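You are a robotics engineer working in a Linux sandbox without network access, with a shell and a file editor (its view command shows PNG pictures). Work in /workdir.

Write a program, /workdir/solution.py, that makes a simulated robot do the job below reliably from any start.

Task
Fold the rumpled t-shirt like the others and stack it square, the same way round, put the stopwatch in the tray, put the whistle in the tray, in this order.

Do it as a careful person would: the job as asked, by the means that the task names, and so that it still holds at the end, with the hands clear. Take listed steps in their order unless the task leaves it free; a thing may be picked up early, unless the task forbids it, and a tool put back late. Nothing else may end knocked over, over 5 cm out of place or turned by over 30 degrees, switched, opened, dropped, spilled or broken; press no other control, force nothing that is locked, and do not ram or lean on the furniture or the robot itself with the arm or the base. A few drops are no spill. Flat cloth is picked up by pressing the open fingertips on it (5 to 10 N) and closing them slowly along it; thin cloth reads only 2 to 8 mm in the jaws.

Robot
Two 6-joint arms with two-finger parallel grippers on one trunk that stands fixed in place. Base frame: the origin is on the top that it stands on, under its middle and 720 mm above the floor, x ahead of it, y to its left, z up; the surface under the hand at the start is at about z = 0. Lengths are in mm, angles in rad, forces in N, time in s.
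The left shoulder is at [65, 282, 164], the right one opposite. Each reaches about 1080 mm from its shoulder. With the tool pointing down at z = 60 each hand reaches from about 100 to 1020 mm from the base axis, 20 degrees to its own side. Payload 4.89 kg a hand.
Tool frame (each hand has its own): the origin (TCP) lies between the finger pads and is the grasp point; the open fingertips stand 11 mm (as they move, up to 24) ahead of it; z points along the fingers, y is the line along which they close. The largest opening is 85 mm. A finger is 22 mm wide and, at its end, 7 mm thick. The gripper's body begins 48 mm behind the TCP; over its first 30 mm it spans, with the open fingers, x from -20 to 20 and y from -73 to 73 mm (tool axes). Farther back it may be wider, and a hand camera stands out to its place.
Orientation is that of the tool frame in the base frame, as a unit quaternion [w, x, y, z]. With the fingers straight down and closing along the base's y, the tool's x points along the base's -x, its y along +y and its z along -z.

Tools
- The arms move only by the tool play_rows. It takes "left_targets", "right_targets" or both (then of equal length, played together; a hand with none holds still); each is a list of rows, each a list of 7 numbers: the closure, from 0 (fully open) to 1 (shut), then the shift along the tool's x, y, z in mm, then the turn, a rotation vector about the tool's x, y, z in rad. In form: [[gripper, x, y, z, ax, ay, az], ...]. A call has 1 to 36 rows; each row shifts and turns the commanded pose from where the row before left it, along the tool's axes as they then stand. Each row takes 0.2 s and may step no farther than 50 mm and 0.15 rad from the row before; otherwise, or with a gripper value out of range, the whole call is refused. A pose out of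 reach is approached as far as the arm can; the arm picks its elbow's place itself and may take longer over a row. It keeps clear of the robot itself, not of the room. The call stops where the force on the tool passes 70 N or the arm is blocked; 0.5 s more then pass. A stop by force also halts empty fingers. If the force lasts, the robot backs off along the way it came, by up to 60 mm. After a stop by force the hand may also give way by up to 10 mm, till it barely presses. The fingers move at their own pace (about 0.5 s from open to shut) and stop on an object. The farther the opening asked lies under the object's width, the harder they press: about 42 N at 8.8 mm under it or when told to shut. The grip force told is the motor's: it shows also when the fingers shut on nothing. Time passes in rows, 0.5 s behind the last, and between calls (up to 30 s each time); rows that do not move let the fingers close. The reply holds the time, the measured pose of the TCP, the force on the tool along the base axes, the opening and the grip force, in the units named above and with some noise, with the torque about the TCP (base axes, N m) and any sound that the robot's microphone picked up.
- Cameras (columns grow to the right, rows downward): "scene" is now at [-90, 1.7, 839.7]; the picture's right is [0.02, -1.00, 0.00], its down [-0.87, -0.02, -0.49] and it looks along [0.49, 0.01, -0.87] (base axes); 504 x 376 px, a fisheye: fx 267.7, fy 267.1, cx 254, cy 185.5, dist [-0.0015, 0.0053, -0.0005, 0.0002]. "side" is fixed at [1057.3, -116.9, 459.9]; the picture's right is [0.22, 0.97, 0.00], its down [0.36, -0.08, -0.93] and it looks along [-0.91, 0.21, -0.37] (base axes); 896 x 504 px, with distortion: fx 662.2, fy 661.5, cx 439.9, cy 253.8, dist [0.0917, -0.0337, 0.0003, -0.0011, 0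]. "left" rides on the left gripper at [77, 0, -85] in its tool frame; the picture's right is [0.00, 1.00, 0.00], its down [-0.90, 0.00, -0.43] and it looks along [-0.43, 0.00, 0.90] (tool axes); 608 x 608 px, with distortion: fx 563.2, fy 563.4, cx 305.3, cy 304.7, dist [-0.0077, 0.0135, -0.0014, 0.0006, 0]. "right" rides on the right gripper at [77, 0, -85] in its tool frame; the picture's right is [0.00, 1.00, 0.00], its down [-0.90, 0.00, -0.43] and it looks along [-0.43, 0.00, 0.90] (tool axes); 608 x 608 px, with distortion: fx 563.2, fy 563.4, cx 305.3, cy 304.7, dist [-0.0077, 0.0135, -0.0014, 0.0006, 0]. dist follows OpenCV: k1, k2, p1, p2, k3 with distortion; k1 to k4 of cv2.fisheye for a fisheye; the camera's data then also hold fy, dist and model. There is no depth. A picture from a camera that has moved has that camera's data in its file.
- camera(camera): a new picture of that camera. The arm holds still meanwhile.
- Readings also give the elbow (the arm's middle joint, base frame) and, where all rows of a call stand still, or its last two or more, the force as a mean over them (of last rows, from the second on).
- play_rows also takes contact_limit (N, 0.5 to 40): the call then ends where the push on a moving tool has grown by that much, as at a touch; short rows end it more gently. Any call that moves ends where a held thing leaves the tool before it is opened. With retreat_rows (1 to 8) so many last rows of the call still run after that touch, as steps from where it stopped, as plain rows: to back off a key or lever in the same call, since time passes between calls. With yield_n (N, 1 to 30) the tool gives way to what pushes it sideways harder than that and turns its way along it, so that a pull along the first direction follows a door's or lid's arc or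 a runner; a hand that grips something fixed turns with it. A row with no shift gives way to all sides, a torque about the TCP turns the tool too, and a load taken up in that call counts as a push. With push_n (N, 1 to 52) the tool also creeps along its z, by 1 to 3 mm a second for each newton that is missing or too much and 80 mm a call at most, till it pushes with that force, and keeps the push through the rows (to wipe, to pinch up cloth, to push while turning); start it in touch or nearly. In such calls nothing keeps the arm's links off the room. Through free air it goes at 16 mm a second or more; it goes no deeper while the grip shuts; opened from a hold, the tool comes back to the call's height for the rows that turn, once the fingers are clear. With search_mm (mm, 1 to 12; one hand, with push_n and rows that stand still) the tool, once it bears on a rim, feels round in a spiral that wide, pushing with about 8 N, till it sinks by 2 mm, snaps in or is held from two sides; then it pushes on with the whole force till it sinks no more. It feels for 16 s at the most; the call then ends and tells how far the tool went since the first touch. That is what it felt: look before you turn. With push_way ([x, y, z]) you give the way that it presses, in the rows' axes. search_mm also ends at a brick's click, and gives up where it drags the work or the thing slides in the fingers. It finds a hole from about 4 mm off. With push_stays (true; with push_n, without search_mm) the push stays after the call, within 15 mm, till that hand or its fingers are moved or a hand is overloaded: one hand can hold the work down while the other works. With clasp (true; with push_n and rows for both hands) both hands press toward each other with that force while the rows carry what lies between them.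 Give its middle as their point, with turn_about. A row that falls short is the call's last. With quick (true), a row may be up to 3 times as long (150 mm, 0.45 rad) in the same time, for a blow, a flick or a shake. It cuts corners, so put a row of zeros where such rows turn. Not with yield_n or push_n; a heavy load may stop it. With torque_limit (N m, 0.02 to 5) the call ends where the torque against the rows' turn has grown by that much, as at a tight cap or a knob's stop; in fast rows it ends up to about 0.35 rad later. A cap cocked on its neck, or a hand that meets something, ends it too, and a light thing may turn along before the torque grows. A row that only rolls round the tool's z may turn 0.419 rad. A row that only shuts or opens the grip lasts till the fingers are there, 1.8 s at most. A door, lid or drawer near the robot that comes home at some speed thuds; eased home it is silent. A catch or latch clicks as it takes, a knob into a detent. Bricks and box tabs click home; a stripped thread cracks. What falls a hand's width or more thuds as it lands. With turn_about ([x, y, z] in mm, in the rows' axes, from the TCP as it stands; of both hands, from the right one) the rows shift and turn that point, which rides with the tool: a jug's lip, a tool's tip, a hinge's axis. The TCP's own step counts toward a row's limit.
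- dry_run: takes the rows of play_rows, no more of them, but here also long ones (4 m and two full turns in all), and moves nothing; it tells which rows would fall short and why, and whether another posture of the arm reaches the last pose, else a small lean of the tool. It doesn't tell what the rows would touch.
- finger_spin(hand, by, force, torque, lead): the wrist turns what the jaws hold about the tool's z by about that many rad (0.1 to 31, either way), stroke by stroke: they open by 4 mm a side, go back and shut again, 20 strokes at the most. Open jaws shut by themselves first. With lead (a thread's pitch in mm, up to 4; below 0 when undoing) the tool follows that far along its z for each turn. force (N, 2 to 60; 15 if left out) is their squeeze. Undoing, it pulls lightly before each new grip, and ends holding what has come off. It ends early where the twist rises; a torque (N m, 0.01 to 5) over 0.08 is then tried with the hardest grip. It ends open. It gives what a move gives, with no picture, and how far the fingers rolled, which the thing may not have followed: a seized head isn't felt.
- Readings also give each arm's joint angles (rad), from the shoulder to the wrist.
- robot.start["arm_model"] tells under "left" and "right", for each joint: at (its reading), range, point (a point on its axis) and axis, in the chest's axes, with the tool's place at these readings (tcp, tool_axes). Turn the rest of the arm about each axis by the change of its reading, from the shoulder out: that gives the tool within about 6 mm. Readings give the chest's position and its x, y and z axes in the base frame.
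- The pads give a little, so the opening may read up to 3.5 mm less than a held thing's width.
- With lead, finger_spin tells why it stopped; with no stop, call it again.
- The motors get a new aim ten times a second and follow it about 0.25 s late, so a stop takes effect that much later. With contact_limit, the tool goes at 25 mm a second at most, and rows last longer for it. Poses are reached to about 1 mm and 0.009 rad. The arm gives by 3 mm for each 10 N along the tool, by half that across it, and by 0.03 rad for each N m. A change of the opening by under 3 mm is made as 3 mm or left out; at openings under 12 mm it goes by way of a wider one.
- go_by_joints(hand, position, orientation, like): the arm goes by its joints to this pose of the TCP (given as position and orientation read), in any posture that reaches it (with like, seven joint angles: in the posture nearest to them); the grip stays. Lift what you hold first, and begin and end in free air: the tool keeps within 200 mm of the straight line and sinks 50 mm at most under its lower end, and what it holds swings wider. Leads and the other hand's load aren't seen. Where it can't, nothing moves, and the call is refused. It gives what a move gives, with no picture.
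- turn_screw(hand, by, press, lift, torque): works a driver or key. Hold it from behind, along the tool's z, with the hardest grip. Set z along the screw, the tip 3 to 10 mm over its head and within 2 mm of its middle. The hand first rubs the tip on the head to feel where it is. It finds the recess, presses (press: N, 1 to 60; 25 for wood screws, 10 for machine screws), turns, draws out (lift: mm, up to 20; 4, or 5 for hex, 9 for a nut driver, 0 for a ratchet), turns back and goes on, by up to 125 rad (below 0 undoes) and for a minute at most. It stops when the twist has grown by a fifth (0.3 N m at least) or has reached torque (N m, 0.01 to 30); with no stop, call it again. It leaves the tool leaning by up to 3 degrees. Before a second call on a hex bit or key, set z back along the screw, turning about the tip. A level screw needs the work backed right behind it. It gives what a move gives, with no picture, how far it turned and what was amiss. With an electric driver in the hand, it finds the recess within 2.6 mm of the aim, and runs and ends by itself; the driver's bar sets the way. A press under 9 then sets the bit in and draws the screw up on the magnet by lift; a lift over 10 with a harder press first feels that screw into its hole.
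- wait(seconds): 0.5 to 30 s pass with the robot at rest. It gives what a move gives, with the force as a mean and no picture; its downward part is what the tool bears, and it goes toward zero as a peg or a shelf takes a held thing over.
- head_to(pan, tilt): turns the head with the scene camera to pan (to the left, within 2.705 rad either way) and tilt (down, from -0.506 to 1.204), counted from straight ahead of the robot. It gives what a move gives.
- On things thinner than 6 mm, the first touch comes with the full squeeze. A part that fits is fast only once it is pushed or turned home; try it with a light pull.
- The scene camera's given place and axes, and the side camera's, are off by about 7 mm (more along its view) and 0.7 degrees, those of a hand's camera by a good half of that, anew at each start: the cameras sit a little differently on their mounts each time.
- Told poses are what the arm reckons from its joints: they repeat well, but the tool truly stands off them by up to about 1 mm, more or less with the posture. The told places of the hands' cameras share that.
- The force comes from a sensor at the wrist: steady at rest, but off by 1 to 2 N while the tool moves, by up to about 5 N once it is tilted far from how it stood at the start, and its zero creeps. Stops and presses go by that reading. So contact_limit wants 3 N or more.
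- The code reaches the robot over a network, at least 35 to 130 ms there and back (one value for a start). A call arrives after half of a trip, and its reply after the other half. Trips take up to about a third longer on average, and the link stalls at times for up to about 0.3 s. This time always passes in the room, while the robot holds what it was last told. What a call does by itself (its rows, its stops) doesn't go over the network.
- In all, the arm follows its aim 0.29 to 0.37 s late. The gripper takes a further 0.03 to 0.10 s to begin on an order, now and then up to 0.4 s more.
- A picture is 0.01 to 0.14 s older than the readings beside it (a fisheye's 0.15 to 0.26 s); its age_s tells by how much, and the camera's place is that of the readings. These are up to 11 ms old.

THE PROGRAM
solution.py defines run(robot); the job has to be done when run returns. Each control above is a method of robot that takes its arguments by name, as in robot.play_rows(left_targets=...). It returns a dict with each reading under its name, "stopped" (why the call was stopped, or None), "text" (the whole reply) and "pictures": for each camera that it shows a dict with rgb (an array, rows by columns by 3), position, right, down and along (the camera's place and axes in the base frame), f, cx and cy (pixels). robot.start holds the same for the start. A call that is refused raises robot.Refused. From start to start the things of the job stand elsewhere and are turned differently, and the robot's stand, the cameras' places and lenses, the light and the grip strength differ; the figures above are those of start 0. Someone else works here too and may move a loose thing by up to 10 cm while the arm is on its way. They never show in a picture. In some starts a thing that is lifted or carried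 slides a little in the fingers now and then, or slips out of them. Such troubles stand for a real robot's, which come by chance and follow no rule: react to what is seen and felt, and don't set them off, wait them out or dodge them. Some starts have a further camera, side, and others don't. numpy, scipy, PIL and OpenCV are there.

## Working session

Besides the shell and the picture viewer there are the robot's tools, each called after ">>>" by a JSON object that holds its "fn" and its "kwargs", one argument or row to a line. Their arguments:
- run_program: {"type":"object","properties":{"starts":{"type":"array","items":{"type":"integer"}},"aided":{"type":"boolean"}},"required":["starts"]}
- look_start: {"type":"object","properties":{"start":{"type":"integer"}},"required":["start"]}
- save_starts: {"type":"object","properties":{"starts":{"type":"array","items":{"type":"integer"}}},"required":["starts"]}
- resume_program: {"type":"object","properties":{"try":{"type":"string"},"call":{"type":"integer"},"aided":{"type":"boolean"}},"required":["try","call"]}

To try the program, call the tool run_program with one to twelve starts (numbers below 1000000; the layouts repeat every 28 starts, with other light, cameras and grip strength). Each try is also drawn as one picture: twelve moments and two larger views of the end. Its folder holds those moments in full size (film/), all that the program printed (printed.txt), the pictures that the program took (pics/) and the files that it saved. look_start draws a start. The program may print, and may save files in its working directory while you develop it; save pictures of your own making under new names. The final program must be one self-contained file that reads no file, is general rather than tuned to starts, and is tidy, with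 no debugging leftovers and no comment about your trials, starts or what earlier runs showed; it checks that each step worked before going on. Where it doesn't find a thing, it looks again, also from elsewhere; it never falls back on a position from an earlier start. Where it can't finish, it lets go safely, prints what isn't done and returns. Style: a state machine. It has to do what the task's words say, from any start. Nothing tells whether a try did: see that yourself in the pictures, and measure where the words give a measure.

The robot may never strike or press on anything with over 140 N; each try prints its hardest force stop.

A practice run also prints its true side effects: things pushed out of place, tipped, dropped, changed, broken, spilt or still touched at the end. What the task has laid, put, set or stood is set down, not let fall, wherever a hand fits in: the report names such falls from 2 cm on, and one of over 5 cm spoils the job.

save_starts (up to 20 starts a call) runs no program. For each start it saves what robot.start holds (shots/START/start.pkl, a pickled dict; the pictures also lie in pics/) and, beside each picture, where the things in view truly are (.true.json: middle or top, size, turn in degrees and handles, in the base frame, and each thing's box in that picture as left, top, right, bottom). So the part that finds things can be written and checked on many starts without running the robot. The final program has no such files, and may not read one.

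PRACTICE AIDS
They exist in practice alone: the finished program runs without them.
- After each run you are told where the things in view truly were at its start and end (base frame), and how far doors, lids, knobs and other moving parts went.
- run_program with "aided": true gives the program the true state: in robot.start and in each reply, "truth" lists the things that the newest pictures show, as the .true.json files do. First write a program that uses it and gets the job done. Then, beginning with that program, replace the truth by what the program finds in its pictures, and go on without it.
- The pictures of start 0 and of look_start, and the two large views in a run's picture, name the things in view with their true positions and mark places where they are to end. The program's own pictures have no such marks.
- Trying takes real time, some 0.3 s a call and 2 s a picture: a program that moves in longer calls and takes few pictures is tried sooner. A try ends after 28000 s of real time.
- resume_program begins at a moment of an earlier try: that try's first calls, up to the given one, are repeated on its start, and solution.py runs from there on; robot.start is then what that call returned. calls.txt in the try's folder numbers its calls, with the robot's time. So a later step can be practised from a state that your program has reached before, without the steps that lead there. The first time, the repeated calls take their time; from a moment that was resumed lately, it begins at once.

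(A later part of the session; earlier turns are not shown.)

```bash
cd /workdir; ls runs | tail -14; ls runs/045_start1000 runs/045_start1000/pics | head -150; cat runs/045_start1000/printed.txt; ls dev; wc -l solution.py src/*
```

```text
044_start303
044_start306
045_start1000
045_start1001
045_start1002
045_start1003
045_start1004
045_start1005
045_start1006
045_start1007
045_start1008
045_start1009
045_start1010
045_start1011
runs/045_start1000:
calls.txt
film
film.png
pics
printed.txt
solution.py

runs/045_start1000/pics:
000_left.json
000_left.png
000_right.json
000_right.png
000_scene.json
000_scene.png
000_side.json
000_side.png
002_scene.json
002_scene.png
004_left.json
004_left.png
005_scene.json
005_scene.png
007_scene.json
007_scene.png
009_right.json
009_right.png
020_left.json
020_left.png
040_right.json
040_right.png
056_right.json
056_right.png
058_right.json
058_right.png
070_right.json
070_right.png
073_left.json
073_left.png
093_left.json
093_left.png
094_scene.json
094_scene.png
096_right.json
096_right.png
098_right.json
098_right.png
099_scene.json
099_scene.png
101_left.json
101_left.png
104_right.json
104_right.png
106_right.json
106_right.png
112_right.json
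112_right.png
116_right.json
116_right.png
117_scene.json
117_scene.png
119_left.json
119_left.png
121_left.json
121_left.png
123_left.json
123_left.png
129_left.json
129_left.png
134_left.json
134_left.png
base.py
build.py
dbg1.py
dump.py
e1.py
e2.py
e20.py
e3.py
e4.py
e5.py
e6.py
e7.py
e8.py
e9.py
ed.py
ex.py
fake.py
force.py
hv.py
items.py
items2.py
kin.py
last.py
lay.py
lib.py
m.py
mont.py
off.py
pat.py
pm.py
r.sh
refit.py
rev.py
s1.py
s2.py
s2.sh
shirt.py
show.py
side.py
sol.py
sp.py
sp2.py
st.py
sub.py
sum.sh
sv.sh
t.py
t1.py
turn.py
v.py
vt.py
wide.py
wide2.py
  1675 solution.py
    68 src/p0_head.py
   230 src/p1_kin.py
   194 src/p2_arms.py
   288 src/p3_vision.py
   184 src/p4_shirt.py
   330 src/p5_skills.py
   434 src/p6_job.py
    20 src/p9_dev.py
  3423 total
```

```bash
cd /workdir; cat dev/lay.py; cat dev/mont.py; cat dev/ed.py; cat dev/build.py; sed -n 1,330p solution.py
```

```text
import json,glob
def layout(s):
    T={}
    for f in glob.glob(f'/workdir/shots/{s}/pics/*.true.json'):
        for t in json.load(open(f))['things']:
            n=t['name']
            if n=='folded team t-shirt' and t['centre'][2]<20: continue
            T[n[:4]]=t; t.setdefault('centre',t.get('top'))
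    return T
import cv2,numpy as np,sys
def mont(ims,cols,out,labels=None):
    h=max(i.shape[0] for i in ims);w=max(i.shape[1] for i in ims)
    rows=(len(ims)+cols-1)//cols
    M=np.zeros((rows*h,cols*w,3),np.uint8)
    for k,i in enumerate(ims):
        if i.ndim==2: i=cv2.cvtColor(i,cv2.COLOR_GRAY2BGR)
        r,c=divmod(k,cols); M[r*h:r*h+i.shape[0],c*w:c*w+i.shape[1]]=i
        if labels: cv2.putText(M,str(labels[k]),(c*w+4,r*h+18),0,0.6,(0,255,255),2)
    cv2.imwrite(out,M)
from sub import sub
import re,glob
def cut(p,a,b,new):
    p=glob.glob(f'/workdir/src/{p}*')[0]; s=open(p).read(); i=s.index(a); j=s.index(b,i) if b else len(s); open(p,'w').write(s[:i]+new+s[j:])
import sys,glob,re
# build.py [final] [extra.py]
final='final' in sys.argv
s=''.join(open(f).read() for f in sorted(glob.glob('/workdir/src/p*.py')))
open('/workdir/dev/sol.py','w').write(s)
if final:
    s=''.join(l for l in s.splitlines(True) if '#DEV' not in l)
for a in sys.argv[1:]:
    if a.endswith('.py'): s+='\n'+open(a).read()
open('/workdir/solution.py','w').write(s.rstrip()+'\n')
compile(s,'s','exec'); print(len(s.splitlines()),'lines')
"""Folds the rumpled t-shirt onto its pile, then puts the stopwatch and the whistle in the tray.

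Lengths are in mm and headings in degrees, in the base frame. A pose is (position, rotation matrix).
"""
import contextlib
import itertools
import math
from collections import Counter, namedtuple

import cv2
import numpy as np
from scipy.spatial import cKDTree
from scipy.spatial.transform import Rotation


class Setback(Exception):
    """A step didn't go as planned."""


class Cramped(Setback):
    """The arms didn't get to where they were sent."""


class NoWay(Cramped):
    """The arms didn't set out, for lack of a free way."""


def unit(angle):
    return np.array([math.cos(math.radians(angle)), math.sin(math.radians(angle))])


def heading(vector):
    return math.degrees(math.atan2(vector[1], vector[0]))


def wrap(angle, period=360):
    return (angle + period / 2) % period - period / 2


def norm(vectors):
    return np.linalg.norm(vectors, axis=-1)


def dot(a, b):
    return (a * b).sum(-1)


def at_height(points, z):
    points = np.asarray(points, float)[..., :2]
    return np.concatenate([points, np.full(points.shape[:-1] + (1,), float(z))], -1)


def rectangle(centre, angle, length, width):
    """Corners and edge middles of a rectangle whose length lies along the heading `angle`."""
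    steps = np.array([(1, 1), (0, 1), (-1, 1), (-1, 0), (-1, -1), (0, -1), (1, -1), (1, 0)])
    return np.asarray(centre) + steps @ np.array([unit(angle) * length / 2, unit(angle + 90) * width / 2])


def turn_between(a, b):
    return Rotation.from_matrix(a.T @ b).as_rotvec()


# ---------------------------------------------------------------- the arms' geometry

HANDS = ("left", "right")
OTHER = {"left": "right", "right": "left"}
MIRROR = {"left": np.array([1.0, -1.0, 1.0]), "right": np.ones(3)}
UP = np.array([0.0, 0.0, 1.0])
SHOULDER = np.array([60.0, -420.0, 164.0])
UPPER_ARM, FOREARM, SIDE_STEP, WRIST, TOOL = 425.0, 392.0, 134.0, 100.0, 242.0
JOINT_RANGE = np.array([[-2.96, 2.96], [-1.65, 1.95], [0.03, 2.86], [-1.15, 4.76], [0.25, 2.9], [-3.05, 3.05]])
LINKS = np.array([[9, 0], [0, 1], [1, 2], [2, 3], [3, 4], [4, 5], [5, 6], [6, 7], [8, 8], [10, 11]])
LINK_RADII = np.array([70.0, 65, 55, 62, 45, 48, 48, 48, 25, 25])
MAST = np.array([[[0.0, 0, 0], [-90, 0, 840]], [[0, 0, 40], [60, 0, 90]]])
MAST_RADII = np.array([40.0, 20.0])
CAMERA_PLACE = np.array([77.0, 0.0, -85.0])
CAMERA_AXES = np.array([[0, 1, 0], [-0.9026, 0, -0.4305], [-0.4305, 0, 0.9026]])
WIDE, FENCE_HEIGHT = 85.0, 290.0


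def swing_axes(swing):
    zero = np.zeros_like(swing)
    return np.stack([np.cos(swing), np.sin(swing), zero], -1), np.stack([-np.sin(swing), np.cos(swing), zero], -1)


def pose_of_joints(hand, joints):
    swing, lift, elbow, bend, side, roll = joints
    out, across = swing_axes(swing)
    pitch = bend - lift - elbow
    wrist = math.cos(pitch) * out + math.sin(pitch) * UP
    z = math.cos(side) * across + math.sin(side) * (math.sin(pitch) * out - math.cos(pitch) * UP)
    x = -math.cos(roll) * wrist - math.sin(roll) * np.cross(z, wrist)
    place = SHOULDER + SIDE_STEP * across + WRIST * wrist + TOOL * z
    for length, angle in ((UPPER_ARM, lift), (FOREARM, lift + elbow)):
        place = place + length * (math.sin(angle) * out + math.cos(angle) * UP)
    x, z = x * MIRROR[hand], z * MIRROR[hand]
    return place * MIRROR[hand], np.stack([x, np.cross(z, x), z], 1)


def resting_pose(hand, swing, roll):
    return pose_of_joints(hand, (swing, -0.05, 1.85, 1.8, math.pi / 2, roll))


def distances(first, second, samples=7):
    """Distances between the segments (..., n, 2, 3) and the segments (..., m, 2, 3), as (..., n, m)."""
    start = second[..., None, :, 0, :]
    along = second[..., None, :, 1, :] - start
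    squared = dot(along, along) + 1e-6
    nearest = np.inf
    for t in np.linspace(0, 1, samples):
        offset = ((1 - t) * first[..., 0, :] + t * first[..., 1, :])[..., None, :] - start
        offset = offset - np.clip(dot(offset, along) / squared, 0, 1)[..., None] * along
        nearest = np.minimum(nearest, dot(offset, offset))
    return np.sqrt(nearest)


class Postures:
    """One arm at many tool poses: its joints, its links, and the mm that it has to spare at each."""

    fence = math.inf  # Beyond this x, the things of another table may stand up to the fence's height.
    wall = (1, math.inf)  # To this side and so far out, a wall may stand.

    def __init__(self, hand, places, frames):
        self.places, self.frames = np.reshape(places, (-1, 3)), np.reshape(frames, (-1, 3, 3))
        place, x, z = (v * MIRROR[hand] for v in (self.places, self.frames[..., 0], self.frames[..., 2]))
        flange = place - TOOL * z
        offset = flange - SHOULDER
        radius = norm(offset[:, :2])
        swing = np.arctan2(offset[:, 1], offset[:, 0]) - np.arcsin(SIDE_STEP / np.maximum(radius, SIDE_STEP))
        out, across = swing_axes(swing)
        pitch = np.arctan2(dot(z, out), -z[:, 2])
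        wrist = np.cos(pitch)[:, None] * out + np.sin(pitch)[:, None] * UP
        knuckle = flange - WRIST * wrist
        far, high = dot(knuckle - SHOULDER, out), knuckle[:, 2] - SHOULDER[2]
        cosine = np.clip((far**2 + high**2 - UPPER_ARM**2 - FOREARM**2) / (2 * UPPER_ARM * FOREARM), -1, 1)
        bend = np.arccos(cosine)
        lift = np.arctan2(far, high) - np.arctan2(FOREARM * np.sin(bend), UPPER_ARM + FOREARM * cosine)
        roll = np.arctan2(dot(np.cross(-wrist, x), z), -dot(wrist, x))
        side = np.arccos(np.clip(dot(z, across), -1, 1))
        self.joints = np.stack([swing, lift, bend, pitch + lift + bend, side, roll], -1)
        elbow = SHOULDER + UPPER_ARM * (np.sin(lift)[:, None] * out + np.cos(lift)[:, None] * UP)
        shoulder, jaw = np.broadcast_to(SHOULDER, place.shape), 45 * np.cross(z, x)
        points = np.stack([shoulder, shoulder + 138 * across, elbow + 138 * across, elbow + 7 * across,
                           knuckle - 127 * across, knuckle, flange, place - 60 * z, place + 77 * x - 95 * z,
                           shoulder * [1, 1, 0], place - 10 * z + jaw, place - 10 * z - jaw], 1) * MIRROR[hand]
        self.links = points[:, LINKS]
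        slack = np.minimum(self.joints - JOINT_RANGE[:, 0], JOINT_RANGE[:, 1] - self.joints).min(1)
        mast = distances(self.links[:, :9], MAST) - LINK_RADII[:9, None] - MAST_RADII
        own = distances(self.links[:, 5:9], self.links[:, :3], 4) - LINK_RADII[5:9, None] - LINK_RADII[:3]
        outer = np.concatenate([points[:, 4:9], place[:, None]], 1)
        beyond = np.maximum(self.fence - outer[..., 0], outer[..., 2] - FENCE_HEIGHT).min(1) - 45
        beside = self.wall[1] - (self.wall[0] * self.links[:, 2:, :, 1] + LINK_RADII[2:, None]).max((1, 2))
        reach = UPPER_ARM + FOREARM - 8 - np.hypot(far, np.maximum(high, 190))
        self.spare = np.min([400 * slack - 20, radius - 160, reach, mast.min((1, 2)), own.min((1, 2)) - 45,
                             points[:, 8, 2] - 35, beyond, beside], 0)

    def gaps(self, other, mine=slice(None), theirs=slice(None)):
        """The mm to spare between the two arms, for each pair of their postures."""
        apart = distances(self.links[mine, None, 2:], other.links[None, theirs, 1:])
        return (apart - LINK_RADII[2:, None] - LINK_RADII[1:]).min((2, 3)) - 42


def postures_at(hand, poses):
    return Postures(hand, [pose[0] for pose in poses], [pose[1] for pose in poses])


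def crossing(hand, places):
    """The cost of reaching over to the other arm's side."""
    return np.maximum(0, places[..., 1] * MIRROR[hand][1]) / 120


def finger_frames(ahead, lean, pitch, flipped):
    """Fingers down and closing along `ahead`; their tips pitch toward `ahead` and lean to its left."""
    ahead, lean, pitch = np.broadcast_arrays(ahead, lean, pitch)
    tilt = Rotation.from_euler("ZYX", np.stack([ahead, -pitch, lean], -1), degrees=True)
    return (tilt * Rotation.from_euler("ZY", [90 + 180 * flipped, 180], degrees=True)).as_matrix()


def tool_place(tips, frames, gap):
    """Where the TCP is when the fingertips stand around `tips`, with their lowest edge at its height."""
    reach = math.sqrt(57.15**2 - (gap / 2 - 6)**2) - 32.8
    raised = 9 * np.abs(frames[..., 2, 0]) + (gap / 2 + 7) * np.abs(frames[..., 2, 1])
    return tips + raised[..., None] * UP - reach * frames[..., 2]


# A station on a way: the fingertips of one or two hands, the heading that they close along,
# the pitch that they should have, and how much that pitch matters.
Station = namedtuple("Station", "tips ahead pitch weight", defaults=(0.0, 1.0))
Way = namedtuple("Way", "grips poses spare cost")
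UPRIGHT = 300.0
LEANS, PITCHES = (grid.ravel() for grid in np.meshgrid([-39.0, -26, -13, 0, 13, 26, 39], np.arange(-45.0, 46, 15)))
TILT_CHANGE = ((LEANS[:, None] - LEANS)**2 + (PITCHES[:, None] - PITCHES)**2 / 2) / 900


def crowding(spare):
    return np.maximum(0, 20 - spare) / 8 + np.maximum(0, 2 - spare)


def plan_way(stations, rolls, holding):
    """Picks hands, sides for their cameras and tilts so that the arms have room at all stations.

    `rolls` are the wrists' present angles; `holding` maps a fingertip point's index to a grip
    (hand, flipped) that is given already.
    """
    count = len(stations[0].tips)
    choices = [tuple(zip(hands, flips)) for hands in itertools.permutations(HANDS, count)
               for flips in itertools.product((0, 1), repeat=count)]
    choices = [choice for choice in choices if all(choice[i][:len(grip)] == grip for i, grip in holding.items())]
    tracks = {}
    for index, (hand, flipped) in {entry for choice in choices for entry in enumerate(choice)}:
        track = []
        for station in stations:
            frames = finger_frames(np.broadcast_to(station.ahead, count)[index], LEANS, PITCHES, flipped)
            postures = Postures(hand, tool_place(np.array(station.tips[index]), frames, 0), frames)
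            cost = (LEANS / 30)**2 + station.weight * ((PITCHES - station.pitch) / 30)**2 + crowding(postures.spare)
            if not track:
                cost += 0.3 * np.abs(postures.joints[:, 5] - rolls[hand])
                cost += (count == 1) * crossing(hand, postures.places)
            kept = np.argsort(cost)[:24]
            track.append((postures, kept, cost[kept]))
        tracks[index, (hand, flipped)] = track
    return min((best_tilts(choice, [tracks[entry] for entry in enumerate(choice)]) for choice in choices),
               key=lambda way: way.cost)


def best_tilts(grips, tracks):
    """The cheapest run of tilts along the stations, by dynamic programming."""
    def change(track, k):
        (before, kept_before, _), (after, kept, _) = track[k - 1], track[k]
        jump = np.abs(before.joints[kept_before, None, 5] - after.joints[kept, 5]) > 2.6
        return TILT_CHANGE[np.ix_(kept_before, kept)] + 500 * jump

    paired, idle = len(tracks) == 2, OTHER[grips[0][0]]
    aside = postures_at(idle, [resting_pose(idle, swing, 0) for swing in (0.05, -0.7)])
    totals, gaps = [], []
    for k, station in enumerate(zip(*tracks)):
        (first, kept, cost), (second, other_kept, other_cost) = station[0], station[-1]
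        gaps.append(first.gaps(second, kept, other_kept) if paired else first.gaps(aside, kept).max(1, keepdims=True))
        total = cost[:, None] + crowding(gaps[-1]) + (other_cost if paired else 0)
        if totals:
            reached = (totals[-1][:, None] + change(tracks[0], k)[..., None]).min(0)
            total = total + ((reached[..., None] + change(tracks[1], k)).min(1) if paired else reached)
        totals.append(total)
    poses, spare, onward = [], 200.0, 0
    for k in reversed(range(len(totals))):
        picks = np.unravel_index(np.argmin(totals[k] + onward), totals[k].shape)
        poses.insert(0, {})
        for (hand, _), track, pick in zip(grips, tracks, picks):
            postures, kept, _ = track[k]
            poses[0][hand] = postures.places[kept[pick]], postures.frames[kept[pick]]
            spare = min(spare, postures.spare[kept[pick]], gaps[k][picks])
        if k:
            onward = change(tracks[0], k)[:, picks[0], None] + (change(tracks[1], k)[:, picks[1]] if paired else 0)
    cost = totals[-1].min()
    return Way(grips, poses, spare if cost < 400 else -200.0, cost)


def in_hand_picture(x, y):
    """Whether these directions (over the distance along the view) are in a hand's picture, beside its open fingers."""
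    return (np.abs(x) < 0.52) & (np.abs(y) < 0.52) & ((np.abs(x) < 0.33) | (y < 0.14))


def plan_view(hand, points, present, other, taken):
    """A pose from which the hand's camera sees all the points, near and from above, and its cost.

    It leaves room for the `other` arm in one of its postures, and keeps away from the camera places `taken` before.
    """
    centre = (points.min(0) + points.max(0)) / 2
    nearest = max(230.0, 1.7 * norm(points - centre).max())
    slants = [(0, 0)] + list(itertools.product(range(0, 360, 60), (12, 25, 40)))
    angles = np.array([(way, 180 - slant, roll) for way, slant in slants for roll in range(0, 360, 30)])
    ranges = np.repeat(nearest * np.array([1.0, 1.15, 1.35]), len(angles))
    angles = np.tile(angles, (3, 1))
    cameras = Rotation.from_euler("ZYZ", angles, degrees=True).as_matrix()
    eyes = centre - ranges[:, None] * cameras[..., 2]
    frames = cameras @ CAMERA_AXES
    postures = Postures(hand, eyes - frames @ CAMERA_PLACE, frames)
    local = (points - eyes[:, None]) @ cameras
    rays = np.stack(np.broadcast_arrays(eyes[:, None], points), 2)
    hidden = (distances(postures.links[:, :5], rays) < LINK_RADII[:5, None] + 10).any(1)
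    missed = hidden | ~in_hand_picture(local[..., 0] / local[..., 2], local[..., 1] / local[..., 2])
    travel = np.abs(postures.joints - present.joints).max(1)
    cost = 25 * missed.mean(1) + ((180 - angles[:, 1]) / 16)**2 + 2 * ranges / nearest + 0.8 * travel
    cost += crowding(postures.spare - 10) + np.maximum(0, 125 - postures.places[:, 2]) + crossing(hand, postures.places)
    for eye in taken:
        cost += 12 * (norm(eyes - eye) < 0.3 * nearest)
    kept = np.argsort(cost)[:1500 // len(other.places)]
    cost[kept] += crowding(postures.gaps(other, kept).max(1) - 10)
    best = kept[np.argmin(cost[kept])]
    return (postures.places[best], Rotation.from_matrix(frames[best]).as_matrix()), cost[best]


# ---------------------------------------------------------------- moving the arms

ROW_SHIFT, ROW_TURN, ROWS_A_CALL = 48.0, 0.145, 36
TRAVEL_HEIGHT = 135.0


def blend(start, end, share):
    """The aim (place, frame, gap) that lies this share of the way between two aims."""
    turn = Rotation.from_rotvec(turn_between(start[1], end[1]) * share).as_matrix()
    return start[0] + (end[0] - start[0]) * share, start[1] @ turn, start[2] + (end[2] - start[2]) * share


def rows_needed(start, end, speed=ROW_SHIFT):
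    return max(norm(end[0] - start[0]) / speed, norm(turn_between(start[1], end[1])) / ROW_TURN)


class Arms:
    """Turns poses in the base frame into rows, and keeps the newest readings."""

    def __init__(self, robot):
        self.robot = robot
        self.reading = robot.start
        self.aim = {hand: (*self.pose(hand), min(WIDE, self.opening(hand))) for hand in HANDS}

    def pose(self, hand):
        w, x, y, z = self.reading[hand + "_orientation"]
        return np.array(self.reading[hand + "_position"], float), Rotation.from_quat([x, y, z, w]).as_matrix()

    def posture(self, hand):
        return Postures(hand, *self.pose(hand))

    def opening(self, hand):
        return self.reading[hand + "_opening"]

    def force(self, hand):
        return np.array(self.reading[hand + "_contact_force"], float)

    def rolls(self):
```

```bash
cd /workdir; cat src/p2_arms.py | sed -n 30,200p; cat src/p3_vision.py
```

```text
    def posture(self, hand):
        return Postures(hand, *self.pose(hand))

    def opening(self, hand):
        return self.reading[hand + "_opening"]

    def force(self, hand):
        return np.array(self.reading[hand + "_contact_force"], float)

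    def rolls(self):
        return {hand: self.posture(hand).joints[0, 5] for hand in HANDS}

    def play(self, steps, **options):
        """Plays one row for each step {hand: aim}. Tells whether a touch that was asked for ended them."""
        for first in range(0, len(steps), ROWS_A_CALL):
            rows = {hand: [] for hand in steps[0]}
            for step in steps[first:first + ROWS_A_CALL]:
                for hand, (place, frame, gap) in step.items():
                    here, axes, _ = self.aim[hand]
                    row = [np.clip(1 - gap / WIDE, 0, 1), *(place - here) @ axes, *turn_between(axes, frame)]
                    rows[hand].append([float(value) for value in row])
                    self.aim[hand] = place, frame, gap
            try:
                self.reading = self.robot.play_rows(**{hand + "_targets": rows[hand] for hand in rows}, **options)
                trouble = self.reading["stopped"]
            except self.robot.Refused as refusal:
                trouble = f"refused: {refusal}"
            note("  rows", len(steps), "t", self.reading["time"], *[x for h in rows for x in ("|", h[0], np.round(self.pose(h)[0]), self.force(h), self.opening(h))], *[s for s in self.reading["text"].split("\n") if "short by" in s or "sound" in s])  #DEV
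            if not trouble and max(norm(self.aim[hand][0] - self.pose(hand)[0]) for hand in rows) > 15:
                trouble = "an arm fell short"
            if trouble:
                note("  TROUBLE", trouble)  #DEV
                self.aim.update({hand: (*self.pose(hand), self.aim[hand][2]) for hand in rows})
                if "contact_limit" in options and "left the tool" not in trouble:
                    return True
                raise Setback(trouble) if "left the tool" in trouble else Cramped(trouble)
        return False

    def trace(self, legs, speed=ROW_SHIFT, rounded=False):
        """Steps along the legs {hand: (place, frame[, gap])}; if `rounded`, at an even pace through their ends."""
        corners = [{hand: self.aim[hand] for hand in HANDS if any(hand in leg for leg in legs)}]
        times = [0.0]
        for leg in legs:
            last = corners[-1]
            corners.append({hand: (*leg.get(hand, aim), aim[2])[:3] for hand, aim in last.items()})
            rows = max(1e-3, *(rows_needed(last[hand], corners[-1][hand], speed) for hand in last))
            times.append(times[-1] + (rows if rounded else math.ceil(rows)))
        steps = []
        for moment in np.linspace(0, times[-1], math.ceil(times[-1]) + 1)[1:]:
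            k = min(np.searchsorted(times, moment - 1e-9), len(legs))
            share = (moment - times[k - 1]) / (times[k] - times[k - 1])
            steps.append({hand: blend(corners[k - 1][hand], corners[k][hand], share) for hand in corners[0]})
        return steps

    def move(self, *legs, speed=ROW_SHIFT, **options):
        return self.play(self.trace(legs, speed), **options)

    def carry(self, legs, speed=42.0, sway=5):
        """Moves hanging cloth: the pace changes over `sway` rows, one swing of it, so that it hangs still."""
        steps = self.trace(legs, speed, rounded=True)
        padded = [{hand: self.aim[hand] for hand in steps[0]}] * (sway - 1) + steps + steps[-1:] * (sway - 1)
        eased = [{} for _ in range(len(steps) + sway - 1)]
        for (k, step), hand in itertools.product(enumerate(eased), steps[0]):
            places, frames, gaps = zip(*(near[hand] for near in padded[k:k + sway]))
            step[hand] = np.mean(places, 0), Rotation.from_matrix(np.array(frames)).mean().as_matrix(), gaps[-1]
        self.play(eased)

    def shifted(self, hands, shift=(0, 0, 0), gap=None):
        """A leg that shifts these hands from their aims, and sets their gap if one is given."""
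        return {hand: (self.aim[hand][0] + shift, self.aim[hand][1], self.aim[hand][2] if gap is None else gap)
                for hand in hands}

    def courses(self, hand, goal):
        """Runs of aims, one for each row, that take a hand to a goal: the direct one first, then ever wider detours."""
        start, rest = self.aim[hand], self.resting_aims(hand)[-1]
        leaving, arriving = swung_out(hand, start), swung_out(hand, goal)
        for between in ([], [leaving, arriving], [rest], [leaving, rest, arriving]):
            stops = [start, *between, goal]
            legs = [{hand: (*aim[:2], goal[2])} for ends in zip(stops, stops[1:]) for aim in arc(hand, *ends)]
            yield [start] + [step[hand] for step in self.trace(legs, rounded=True)]

    def travel(self, goals, alone=False):
        """Takes hands through free air to their goals {hand: aim}. Unless they go `alone`, the other may make way."""
        choices = [list(self.courses(hand, goals.get(hand, self.aim[hand]))) if hand in goals or not alone
                   else [[self.aim[hand]]] for hand in HANDS]
        routes = []
        for courses in sorted(itertools.product(*choices), key=lambda both: sum(map(len, both))):
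            routes.append(interleave(*courses))
            if routes[-1][1] > -3:
                break
        steps, spare = max(routes, key=lambda route: route[1])
        if len(routes) > 1: note("  routes", np.round([r[1] for r in routes]), len(steps))  #DEV
        if spare < -35:
            raise NoWay("no free way for the arms")
        self.play(steps)

    def resting_aims(self, hand):
        """Aims for an idle hand, ever farther out to its side as long as there is room."""
        roll = np.clip(self.rolls()[hand], -2.2, 2.2)
        aims = [(*resting_pose(hand, swing, roll), self.aim[hand][2]) for swing in (0.55, 0.3, 0.05, -0.2, -0.45, -0.7)]
        farthest = np.flatnonzero(postures_at(hand, aims).spare > 10).max(initial=2)
        return [aims[min(k, farthest)] for k in range(len(aims))]

    def idle_aims(self, hand):
        """Aims where a hand may wait: where it is, at rest, or drawn up high."""
        roll = np.clip(self.rolls()[hand], -2.2, 2.2)
        high = [(*pose_of_joints(hand, (swing, -0.35, 1.5, 1.15, math.pi / 2, roll)), self.aim[hand][2])
                for swing in (0.3, 0.7)]
        return [self.aim[hand]] + self.resting_aims(hand) + high

    def rest(self, step):
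        self.travel({hand: self.resting_aims(hand)[step] for hand in HANDS})

    def out_of_the_way(self, hand, poses, points=None):
        """An aim for this hand that is clear of the other at its poses, and of that one's view of the points."""
        aims = self.idle_aims(hand)
        idle = postures_at(hand, aims)
        spare = idle.gaps(postures_at(OTHER[hand], poses)).min(1)
        if points is not None:
            rays = np.stack(np.broadcast_arrays(poses[0][0] + poses[0][1] @ CAMERA_PLACE, points), 1)
            spare = np.minimum(spare, (distances(idle.links[:, 3:], rays) - LINK_RADII[3:, None]).min((1, 2)) - 40)
        return aims[np.argmax(np.minimum(spare, 25))]

    def send(self, hand, aim, later=(), points=None):
        """Takes one hand to an aim, with the other out of its way there and at its later poses."""
        self.travel({hand: aim, OTHER[hand]: self.out_of_the_way(OTHER[hand], [aim, *later], points)})


def interleave(left, right):
    """Steps that take both arms along their courses, each waiting where the other must pass, and the mm to spare."""
    first, second = (postures_at(hand, aims) for hand, aims in zip(HANDS, (left, right)))
    apart = np.minimum(first.gaps(second), second.gaps(first).T)
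    spare = np.minimum(apart - 15, np.minimum.outer(first.spare, second.spare) + 10)
    totals = np.pad(1 + crowding(spare), (1, 0), constant_values=np.inf)
    totals[0, 0] = 0
    for i, j in np.ndindex(spare.shape):
        totals[i + 1, j + 1] += min(totals[i, j], totals[i, j + 1], totals[i + 1, j])
    path = [(len(left) - 1, len(right) - 1)]
    while path[0] != (0, 0):
        i, j = path[0]
        path.insert(0, min([(i - 1, j - 1), (i - 1, j), (i, j - 1)], key=lambda cell: totals[cell[0] + 1, cell[1] + 1]))
    least = min(spare[cell] for cell in path) - min(0, spare[0, 0], spare[-1, -1])
    return [{"left": left[i], "right": right[j]} for i, j in path[1:]], least


def swung_out(hand, aim):
    joints = postures_at(hand, [aim]).joints[0]
    joints[0] -= np.clip(joints[0] + 0.35, 0, 0.45)
    place, frame = pose_of_joints(hand, joints)
    return at_height(place, max(place[2], TRAVEL_HEIGHT)), frame, aim[2]


def arc(hand, start, end, count=16):
    """Aims from one aim to another with the joints turning evenly, lifted to the travel height on the way."""
    first, last = (Postures(hand, aim[0], aim[1]).joints[0] for aim in (start, end))
    length = norm((end[0] - start[0])[:2])
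    aims = []
    for share in np.linspace(0, 1, count + 1)[1:-1]:
        place, frame = pose_of_joints(hand, first + (last - first) * share)
        clear = min(TRAVEL_HEIGHT, start[0][2] + 2 * length * share, end[0][2] + 2 * length * (1 - share))
        place[0] = min(place[0], max(Postures.fence - 110, start[0][0], end[0][0]))
        place[2] = max(place[2], clear)
        aims.append((place, frame, end[2]))
    return aims + [end]


# ---------------------------------------------------------------- seeing

WOOD = np.array([160.0, 125.0, 85.0])
TRAY_LENGTH, TRAY_WIDTH, TRAY_RIM, TRAY_FLOOR = 160.0, 115.0, 30.0, 4.0


class Picture:
    """A picture with its camera model and the parts of the robot that may stand in its view."""

    def __init__(self, camera, data, arms):
        self.rgb = np.asarray(data["rgb"])
        self.eye = np.array(data["position"], float)
        self.axes = np.array([data["right"], data["down"], data["along"]], float)
        self.focal = np.array([data["f"], data.get("fy", data["f"])], float)
        self.middle = np.array([data["cx"], data["cy"]], float)
        self.fisheye = data.get("model") == "fisheye"
        self.dist = np.append(np.ravel(data.get("dist", [])), np.zeros(5))
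        self.gap = arms.opening(camera) if camera in HANDS else None
        parts = [([0 * UP, 20 * UP], 50.0), ([0 * UP, 330 * UP], 27.0)]
        for hand in HANDS:
            posture = arms.posture(hand)
            parts += list(zip(posture.links[0], LINK_RADII + 12))[:6 if hand == camera else 9]
            if hand != camera:
                parts.append(([posture.links[0, 7, 1], posture.places[0]], 70.0))
        self.parts, self.radii = (np.array(values) for values in zip(*parts))

    def project(self, points):
        """The pixels of the points, and whether they are in the picture."""
        local = (points - self.eye) @ self.axes.T
        x, y = (np.clip(local[..., i] / np.maximum(local[..., 2], 1e-3), -4, 4) for i in (0, 1))
        r2, k = x * x + y * y + 1e-12, self.dist
        if self.fisheye:
            t = np.arctan(np.sqrt(r2))
            scale = t * (1 + k[0] * t**2 + k[1] * t**4 + k[2] * t**6 + k[3] * t**8) / np.sqrt(r2)
            bent, inside = (x * scale, y * scale), t < 1.0
        else:
            scale = 1 + k[0] * r2 + k[1] * r2**2 + k[4] * r2**3
            bent = (x * scale + 2 * k[2] * x * y + k[3] * (r2 + 2 * x * x),
                    y * scale + 2 * k[3] * x * y + k[2] * (r2 + 2 * y * y))
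            inside = r2 < 0.8
        if self.gap is not None:
            inside &= in_hand_picture(x, y) if self.gap > WIDE - 5 else y < 0.08
        pixels = np.stack(bent, -1) * self.focal + self.middle
        inside &= ((pixels > 1) & (pixels < np.array(self.rgb.shape[1::-1]) - 2)).all(-1)
        return pixels.astype(np.float32), inside

    def unblocked(self, points):
        rays = np.stack(np.broadcast_arrays(self.eye, points.reshape(-1, 3)), 1)
        return (distances(self.parts, rays, 12) > self.radii[:, None]).all(0).reshape(points.shape[:-1])


def morph(mask, operation, size):
    kernel = cv2.getStructuringElement(cv2.MORPH_ELLIPSE, (int(size) | 1,) * 2)
    return cv2.morphologyEx(mask.astype(np.uint8), operation, kernel) > 0


class TopView:
    """Pictures laid onto a level plane; columns run along the base's x and rows along its y."""

    def __init__(self, low, high, step, z):
        self.low, self.step = np.array(low, float), step
        self.grid = at_height(np.stack(np.meshgrid(*(np.arange(a, b, step) for a, b in zip(low, high))), -1), z)
        self.rgb = np.zeros(self.grid.shape, np.float32)
        self.seen = np.zeros(self.grid.shape[:2], bool)
        self.pictures = []

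    @property
    def eyes(self):
        return [picture.eye for picture in self.pictures]

    def at_level(self, z):
        """The same pictures laid onto another plane."""
        top = TopView(self.low, self.grid[-1, -1, :2], self.step, z)
        for picture in self.pictures:
            top.add(picture)
        return top

    def add(self, picture):
        """Fills what is still unseen from a picture, its colours balanced on the table's wood."""
        pixels, inside = picture.project(self.grid)
        free = picture.unblocked(self.grid[2::4, 2::4]).astype(np.float32)
        inside &= cv2.resize(free, inside.shape[::-1]) > 0.5
        rgb = cv2.remap(cv2.GaussianBlur(picture.rgb, (0, 0), 0.6), pixels, None, cv2.INTER_LINEAR).astype(np.float32)
        r, g, b = cv2.split(rgb)
        wood = inside & (r > g) & (g > 0.52 * r) & (b > 0.42 * g) & (b < 0.92 * g) & (r > 50)
        if wood.sum() > 200:
            gain = WOOD / np.median(rgb[wood], 0)
            rgb *= np.sqrt(gain * gain.mean())
        fresh = inside & ~self.seen
        self.rgb[fresh] = rgb[fresh]
        self.seen |= inside
        self.pictures.append(picture)
        return self

    def world(self, cells):
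        return self.low + np.asarray(cells, float) * self.step

    def cells(self, points):
        return np.round((np.asarray(points)[..., :2] - self.low) / self.step).astype(np.int32)

    def sample(self, mask, points):
        cells = np.clip(self.cells(points), 0, np.array(mask.shape[::-1]) - 1)
        return mask[cells[..., 1], cells[..., 0]]

    def inside(self, polygon):
        return cv2.fillPoly(np.zeros(self.seen.shape, np.uint8), [self.cells(polygon)], 1) > 0

    def distance_to(self, mask):
        return cv2.distanceTransform((~mask).astype(np.uint8), cv2.DIST_L2, 3).astype(float) * self.step

    def blue(self):
        r, g, b = cv2.split(self.rgb)
        core = morph((b > 1.7 * r + 3) & (b > 1.3 * g), cv2.MORPH_OPEN, 3)
        near = self.distance_to(core)
        return self.seen & ((b > 0.92 * r) & (near < 15) | (b > 0.7 * r) & (self.distance_to(near > 40) > 36))

    def yellow(self, strictness=1.0):
        r, g, b = cv2.split(self.rgb)
        return (g - 1.9**strictness * b > 24 * strictness) & (g > 0.5 * r) & (g < 1.15 * r)

    def red(self, strictness=1.0):
        r, g, b = cv2.split(self.rgb)
        return self.seen & (r - 2.8 * g + 1.3 * np.minimum(b, g) > 22 * strictness)

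    def grey(self, black=60):
        r, _, b = cv2.split(self.rgb)
        return self.seen & (r - b < 42) & ((r < 1.65 * b + 8) | (r < black)) & (self.distance_to(self.blue()) > 10)

    def blobs(self, mask, least, bridge=8):
        """The patches of a mask that cover at least so many square mm, the largest first."""
        joined = morph(mask, cv2.MORPH_CLOSE, bridge / self.step + 1).astype(np.uint8)
        contours, _ = cv2.findContours(joined, cv2.RETR_EXTERNAL, cv2.CHAIN_APPROX_NONE)
        large = [contour for contour in contours if cv2.contourArea(contour) * self.step**2 >= least]
        return sorted((Blob(self, contour) for contour in large), key=lambda blob: -blob.area)


class Blob:
    """A patch in a top view, with the smallest rectangle around it."""

    def __init__(self, top, contour):
        self.top = top
        self.outline = top.world(contour[:, 0])
        self.mask = top.inside(self.outline)
        self.points = top.grid[self.mask][:, :2]
        self.area = len(self.points) * top.step**2
        centre, sides, angle = cv2.minAreaRect(self.outline.astype(np.float32))
        self.centre = np.array(centre)
        self.width, self.length = np.sort(sides) + top.step
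        self.angle = angle if sides[0] > sides[1] else angle + 90
        self.fill = self.area / (self.width * self.length)

    def misfit(self, length, width):
        return abs(self.length - length) + abs(self.width - width)

    def cut_off(self):
        """The points of the outline beyond which nothing was seen."""
        unseen = np.pad(~self.top.seen[1:-1, 1:-1], 1, constant_values=True)
        return self.outline[self.top.sample(morph(unseen, cv2.MORPH_DILATE, 5), self.outline)]

    def printed(self):
        r, _, b = cv2.split(self.top.rgb)
        return morph(self.mask, cv2.MORPH_ERODE, 5) & (r > 0.65 * b) & (r > 75)

    def creases(self):
        """The share of the plain cloth that lies in the shade of a wrinkle."""
        plain = (self.top.distance_to(~self.mask | self.printed()) > 12).astype(np.float32)
        near, wide = (cv2.GaussianBlur(self.top.rgb[..., 2] * plain, (0, 0), size / self.top.step)
                      / (cv2.GaussianBlur(plain, (0, 0), size / self.top.step) + 1e-6) for size in (2.5, 16))
        return np.mean((near < 0.88 * wide)[plain > 0])

    def tip(self, near, outward, within=90):
        """A place to pinch just inside the corner that sticks out farthest that way, near a point."""
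        apart = norm(self.points - near)
        points = self.points[apart < apart.min() + within]
        return points[norm(points - points[np.argmax(points @ outward)]) < 28].mean(0)

    def edge(self, start, outward, reach=200):
        """Where a line from a point inside leaves the patch."""
        line = start + np.arange(reach)[:, None] * outward
        inside = np.flatnonzero(self.top.sample(self.mask, line))
        return line[inside[-1]] if len(inside) else line[0]


def find_table_edge(top):
    """The x of the first sharp line that runs across the view, and whether another table adjoins there."""
    shade = np.log(top.rgb + 5)

    def contrast(apart):
        change = np.abs(np.roll(shade, apart, 1) - np.roll(shade, -apart, 1)).sum(-1)
        seen = np.pad(top.seen[:, 2 * apart:] & top.seen[:, :-2 * apart], ((0, 0), (apart, apart)))
        return np.ma.median(np.ma.array(change, mask=~seen), 0).filled(0)

    sharp = contrast(2)
    if sharp.max() < 0.3:
        raise Setback("the table's edge wasn't found")
    first = np.argmax(sharp > min(0.5, 0.7 * sharp.max()))
    column = first + np.argmax(sharp[first:first + 6])
    return top.low[0] + column * top.step, contrast(8)[column] < 0.6


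def find_table_side(picture, side):
    """How far to this side the wood ends, as seen beside the robot's base, or None."""
    low, high = sorted((440 * side, 1000 * side))
    top = TopView((-40, low), (90, high), 3.0, 0).add(picture)
    r, _, b = cv2.split(top.rgb)
    paleness = np.ma.median(np.ma.array(np.log((b + 5) / (r + 5)), mask=~top.seen), 1)
    steps = side * (paleness[10:] - paleness[:-10]).filled(0)
    return side * top.grid[5 + np.argmax(steps), 0, 1] if steps.max() > 0.14 else None


def tray_mismatch(top, tray):
    """The share of a view that belies a tray at this place."""
    expected = top.inside(rectangle(tray.centre, tray.angle, tray.length, tray.width))
    stray = top.yellow() & (top.distance_to(expected) > 9)
    missing = (top.distance_to(top.yellow()) > 9) & (top.distance_to(~expected) > 9)
    return ((stray | missing) & top.seen & ~top.grey() & ~top.red()).sum() / max(1, top.seen.sum())


def find_tray(top):
    """A yellow rectangle, or a good part of one."""
    blobs = [blob for strictness in (1, 1.9, 0.6) for blob in top.blobs(top.yellow(strictness), 7000, 14)
             if 100 < blob.length < 215 and 70 < blob.width < 165 and blob.fill > 0.6]
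    return min(blobs, key=lambda blob: blob.misfit(TRAY_LENGTH, TRAY_WIDTH), default=None)


def find_whistle(top):
    """A small red thing; its centre is that of its barrel, its angle the heading of its mouthpiece."""
    off_cloth = top.distance_to(top.blue()) > 10
    blobs = [blob for strictness in (1, 1.8, 0.3, -1) for blob in top.blobs(top.red(strictness) & off_cloth, 260, 4)
             if 25 < blob.length < 90 and blob.width < 55 and top.red()[blob.mask].mean() > 0.2]
    blob = min(blobs, key=lambda blob: blob.misfit(47, 23) - 30 * top.red(2)[blob.mask].any(), default=None)
    if blob:
        depth = top.distance_to(~blob.mask)
        blob.centre = top.grid[depth > 0.85 * depth.max()][:, :2].mean(0)
        farthest = blob.points[np.argmax(norm(blob.points - blob.centre))]
        blob.angle = heading(blob.points[norm(blob.points - farthest) < 12].mean(0) - blob.centre)
    return blob


def find_stopwatch(top):
    """A small black case with a paler display, on a bright ground."""
    red, fitting = top.rgb[..., 0], []
    for black in (60, 28):
        solid = morph(morph(top.grey(black), cv2.MORPH_CLOSE, 7 / top.step), cv2.MORPH_OPEN, 14 / top.step)
        for blob in top.blobs(solid, 1300):
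            if 42 < blob.length < 95 and 33 < blob.width < 72 and blob.fill > 0.65:
                case, display = np.percentile(red[blob.mask], (15, 90))
                ground = np.percentile(top.sample(red * ~solid, blob.centre + 1.6 * (blob.outline - blob.centre)), 35)
                if case < (0.68 if display > 1.4 * case else 0.4) * ground and ground > 60:
                    fitting.append(blob)
    return min(fitting, key=lambda blob: blob.misfit(62, 48) + len(blob.cut_off()) * top.step, default=None)


Logo = namedtuple("Logo", "centre angle")


def find_logo(blob):
    """The middle of the gear on a shirt's chest and the heading from it to the text below, or None."""
    top = blob.top
    r, _, b = cv2.split(top.rgb)
    printed = blob.printed()
    white = (printed & (r < 1.45 * b)).astype(np.float32)
    radii = norm(np.stack(np.meshgrid(*[np.arange(-(48 // top.step), 48 // top.step + 1) * top.step] * 2), -1))
    gear, beyond = (radii > 21) & (radii < 32), (radii > 39) & (radii < 48)
    likeness = cv2.filter2D(white, -1, gear / gear.sum() - beyond / beyond.sum())
    if likeness.max() < 0.45:
        return None
    centre = top.grid[likeness > 0.9 * likeness.max()][:, :2].mean(0)
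    offsets = top.grid[printed][:, :2] - centre
    text = offsets[(norm(offsets) > 44) & (norm(offsets) < 90)]
    if len(text) * top.step**2 < 250 or norm(text.mean(0)) < 25:
        return None
    return Logo(centre, heading(text.mean(0)))


def find_pile(top):
    """The pile of folded shirts; its angle is the heading from the top one's collar to the print on its chest."""
    for blob in top.blobs(top.blue(), 30000):
        chest = top.grid[blob.printed()][:, :2]
        if len(chest) * top.step**2 > 2200 and blob.fill > 0.72 and blob.length < 360:
            toward = heading(chest.mean(0) - blob.centre)
            blob.angle = toward + wrap(blob.angle - toward, 90)
            logo = find_logo(blob)
            if logo and not (222 < blob.length < 258 and 200 < blob.width < 230):
                blob.centre, blob.angle = logo.centre - 21 * unit(logo.angle), logo.angle
            return blob
    return None
```

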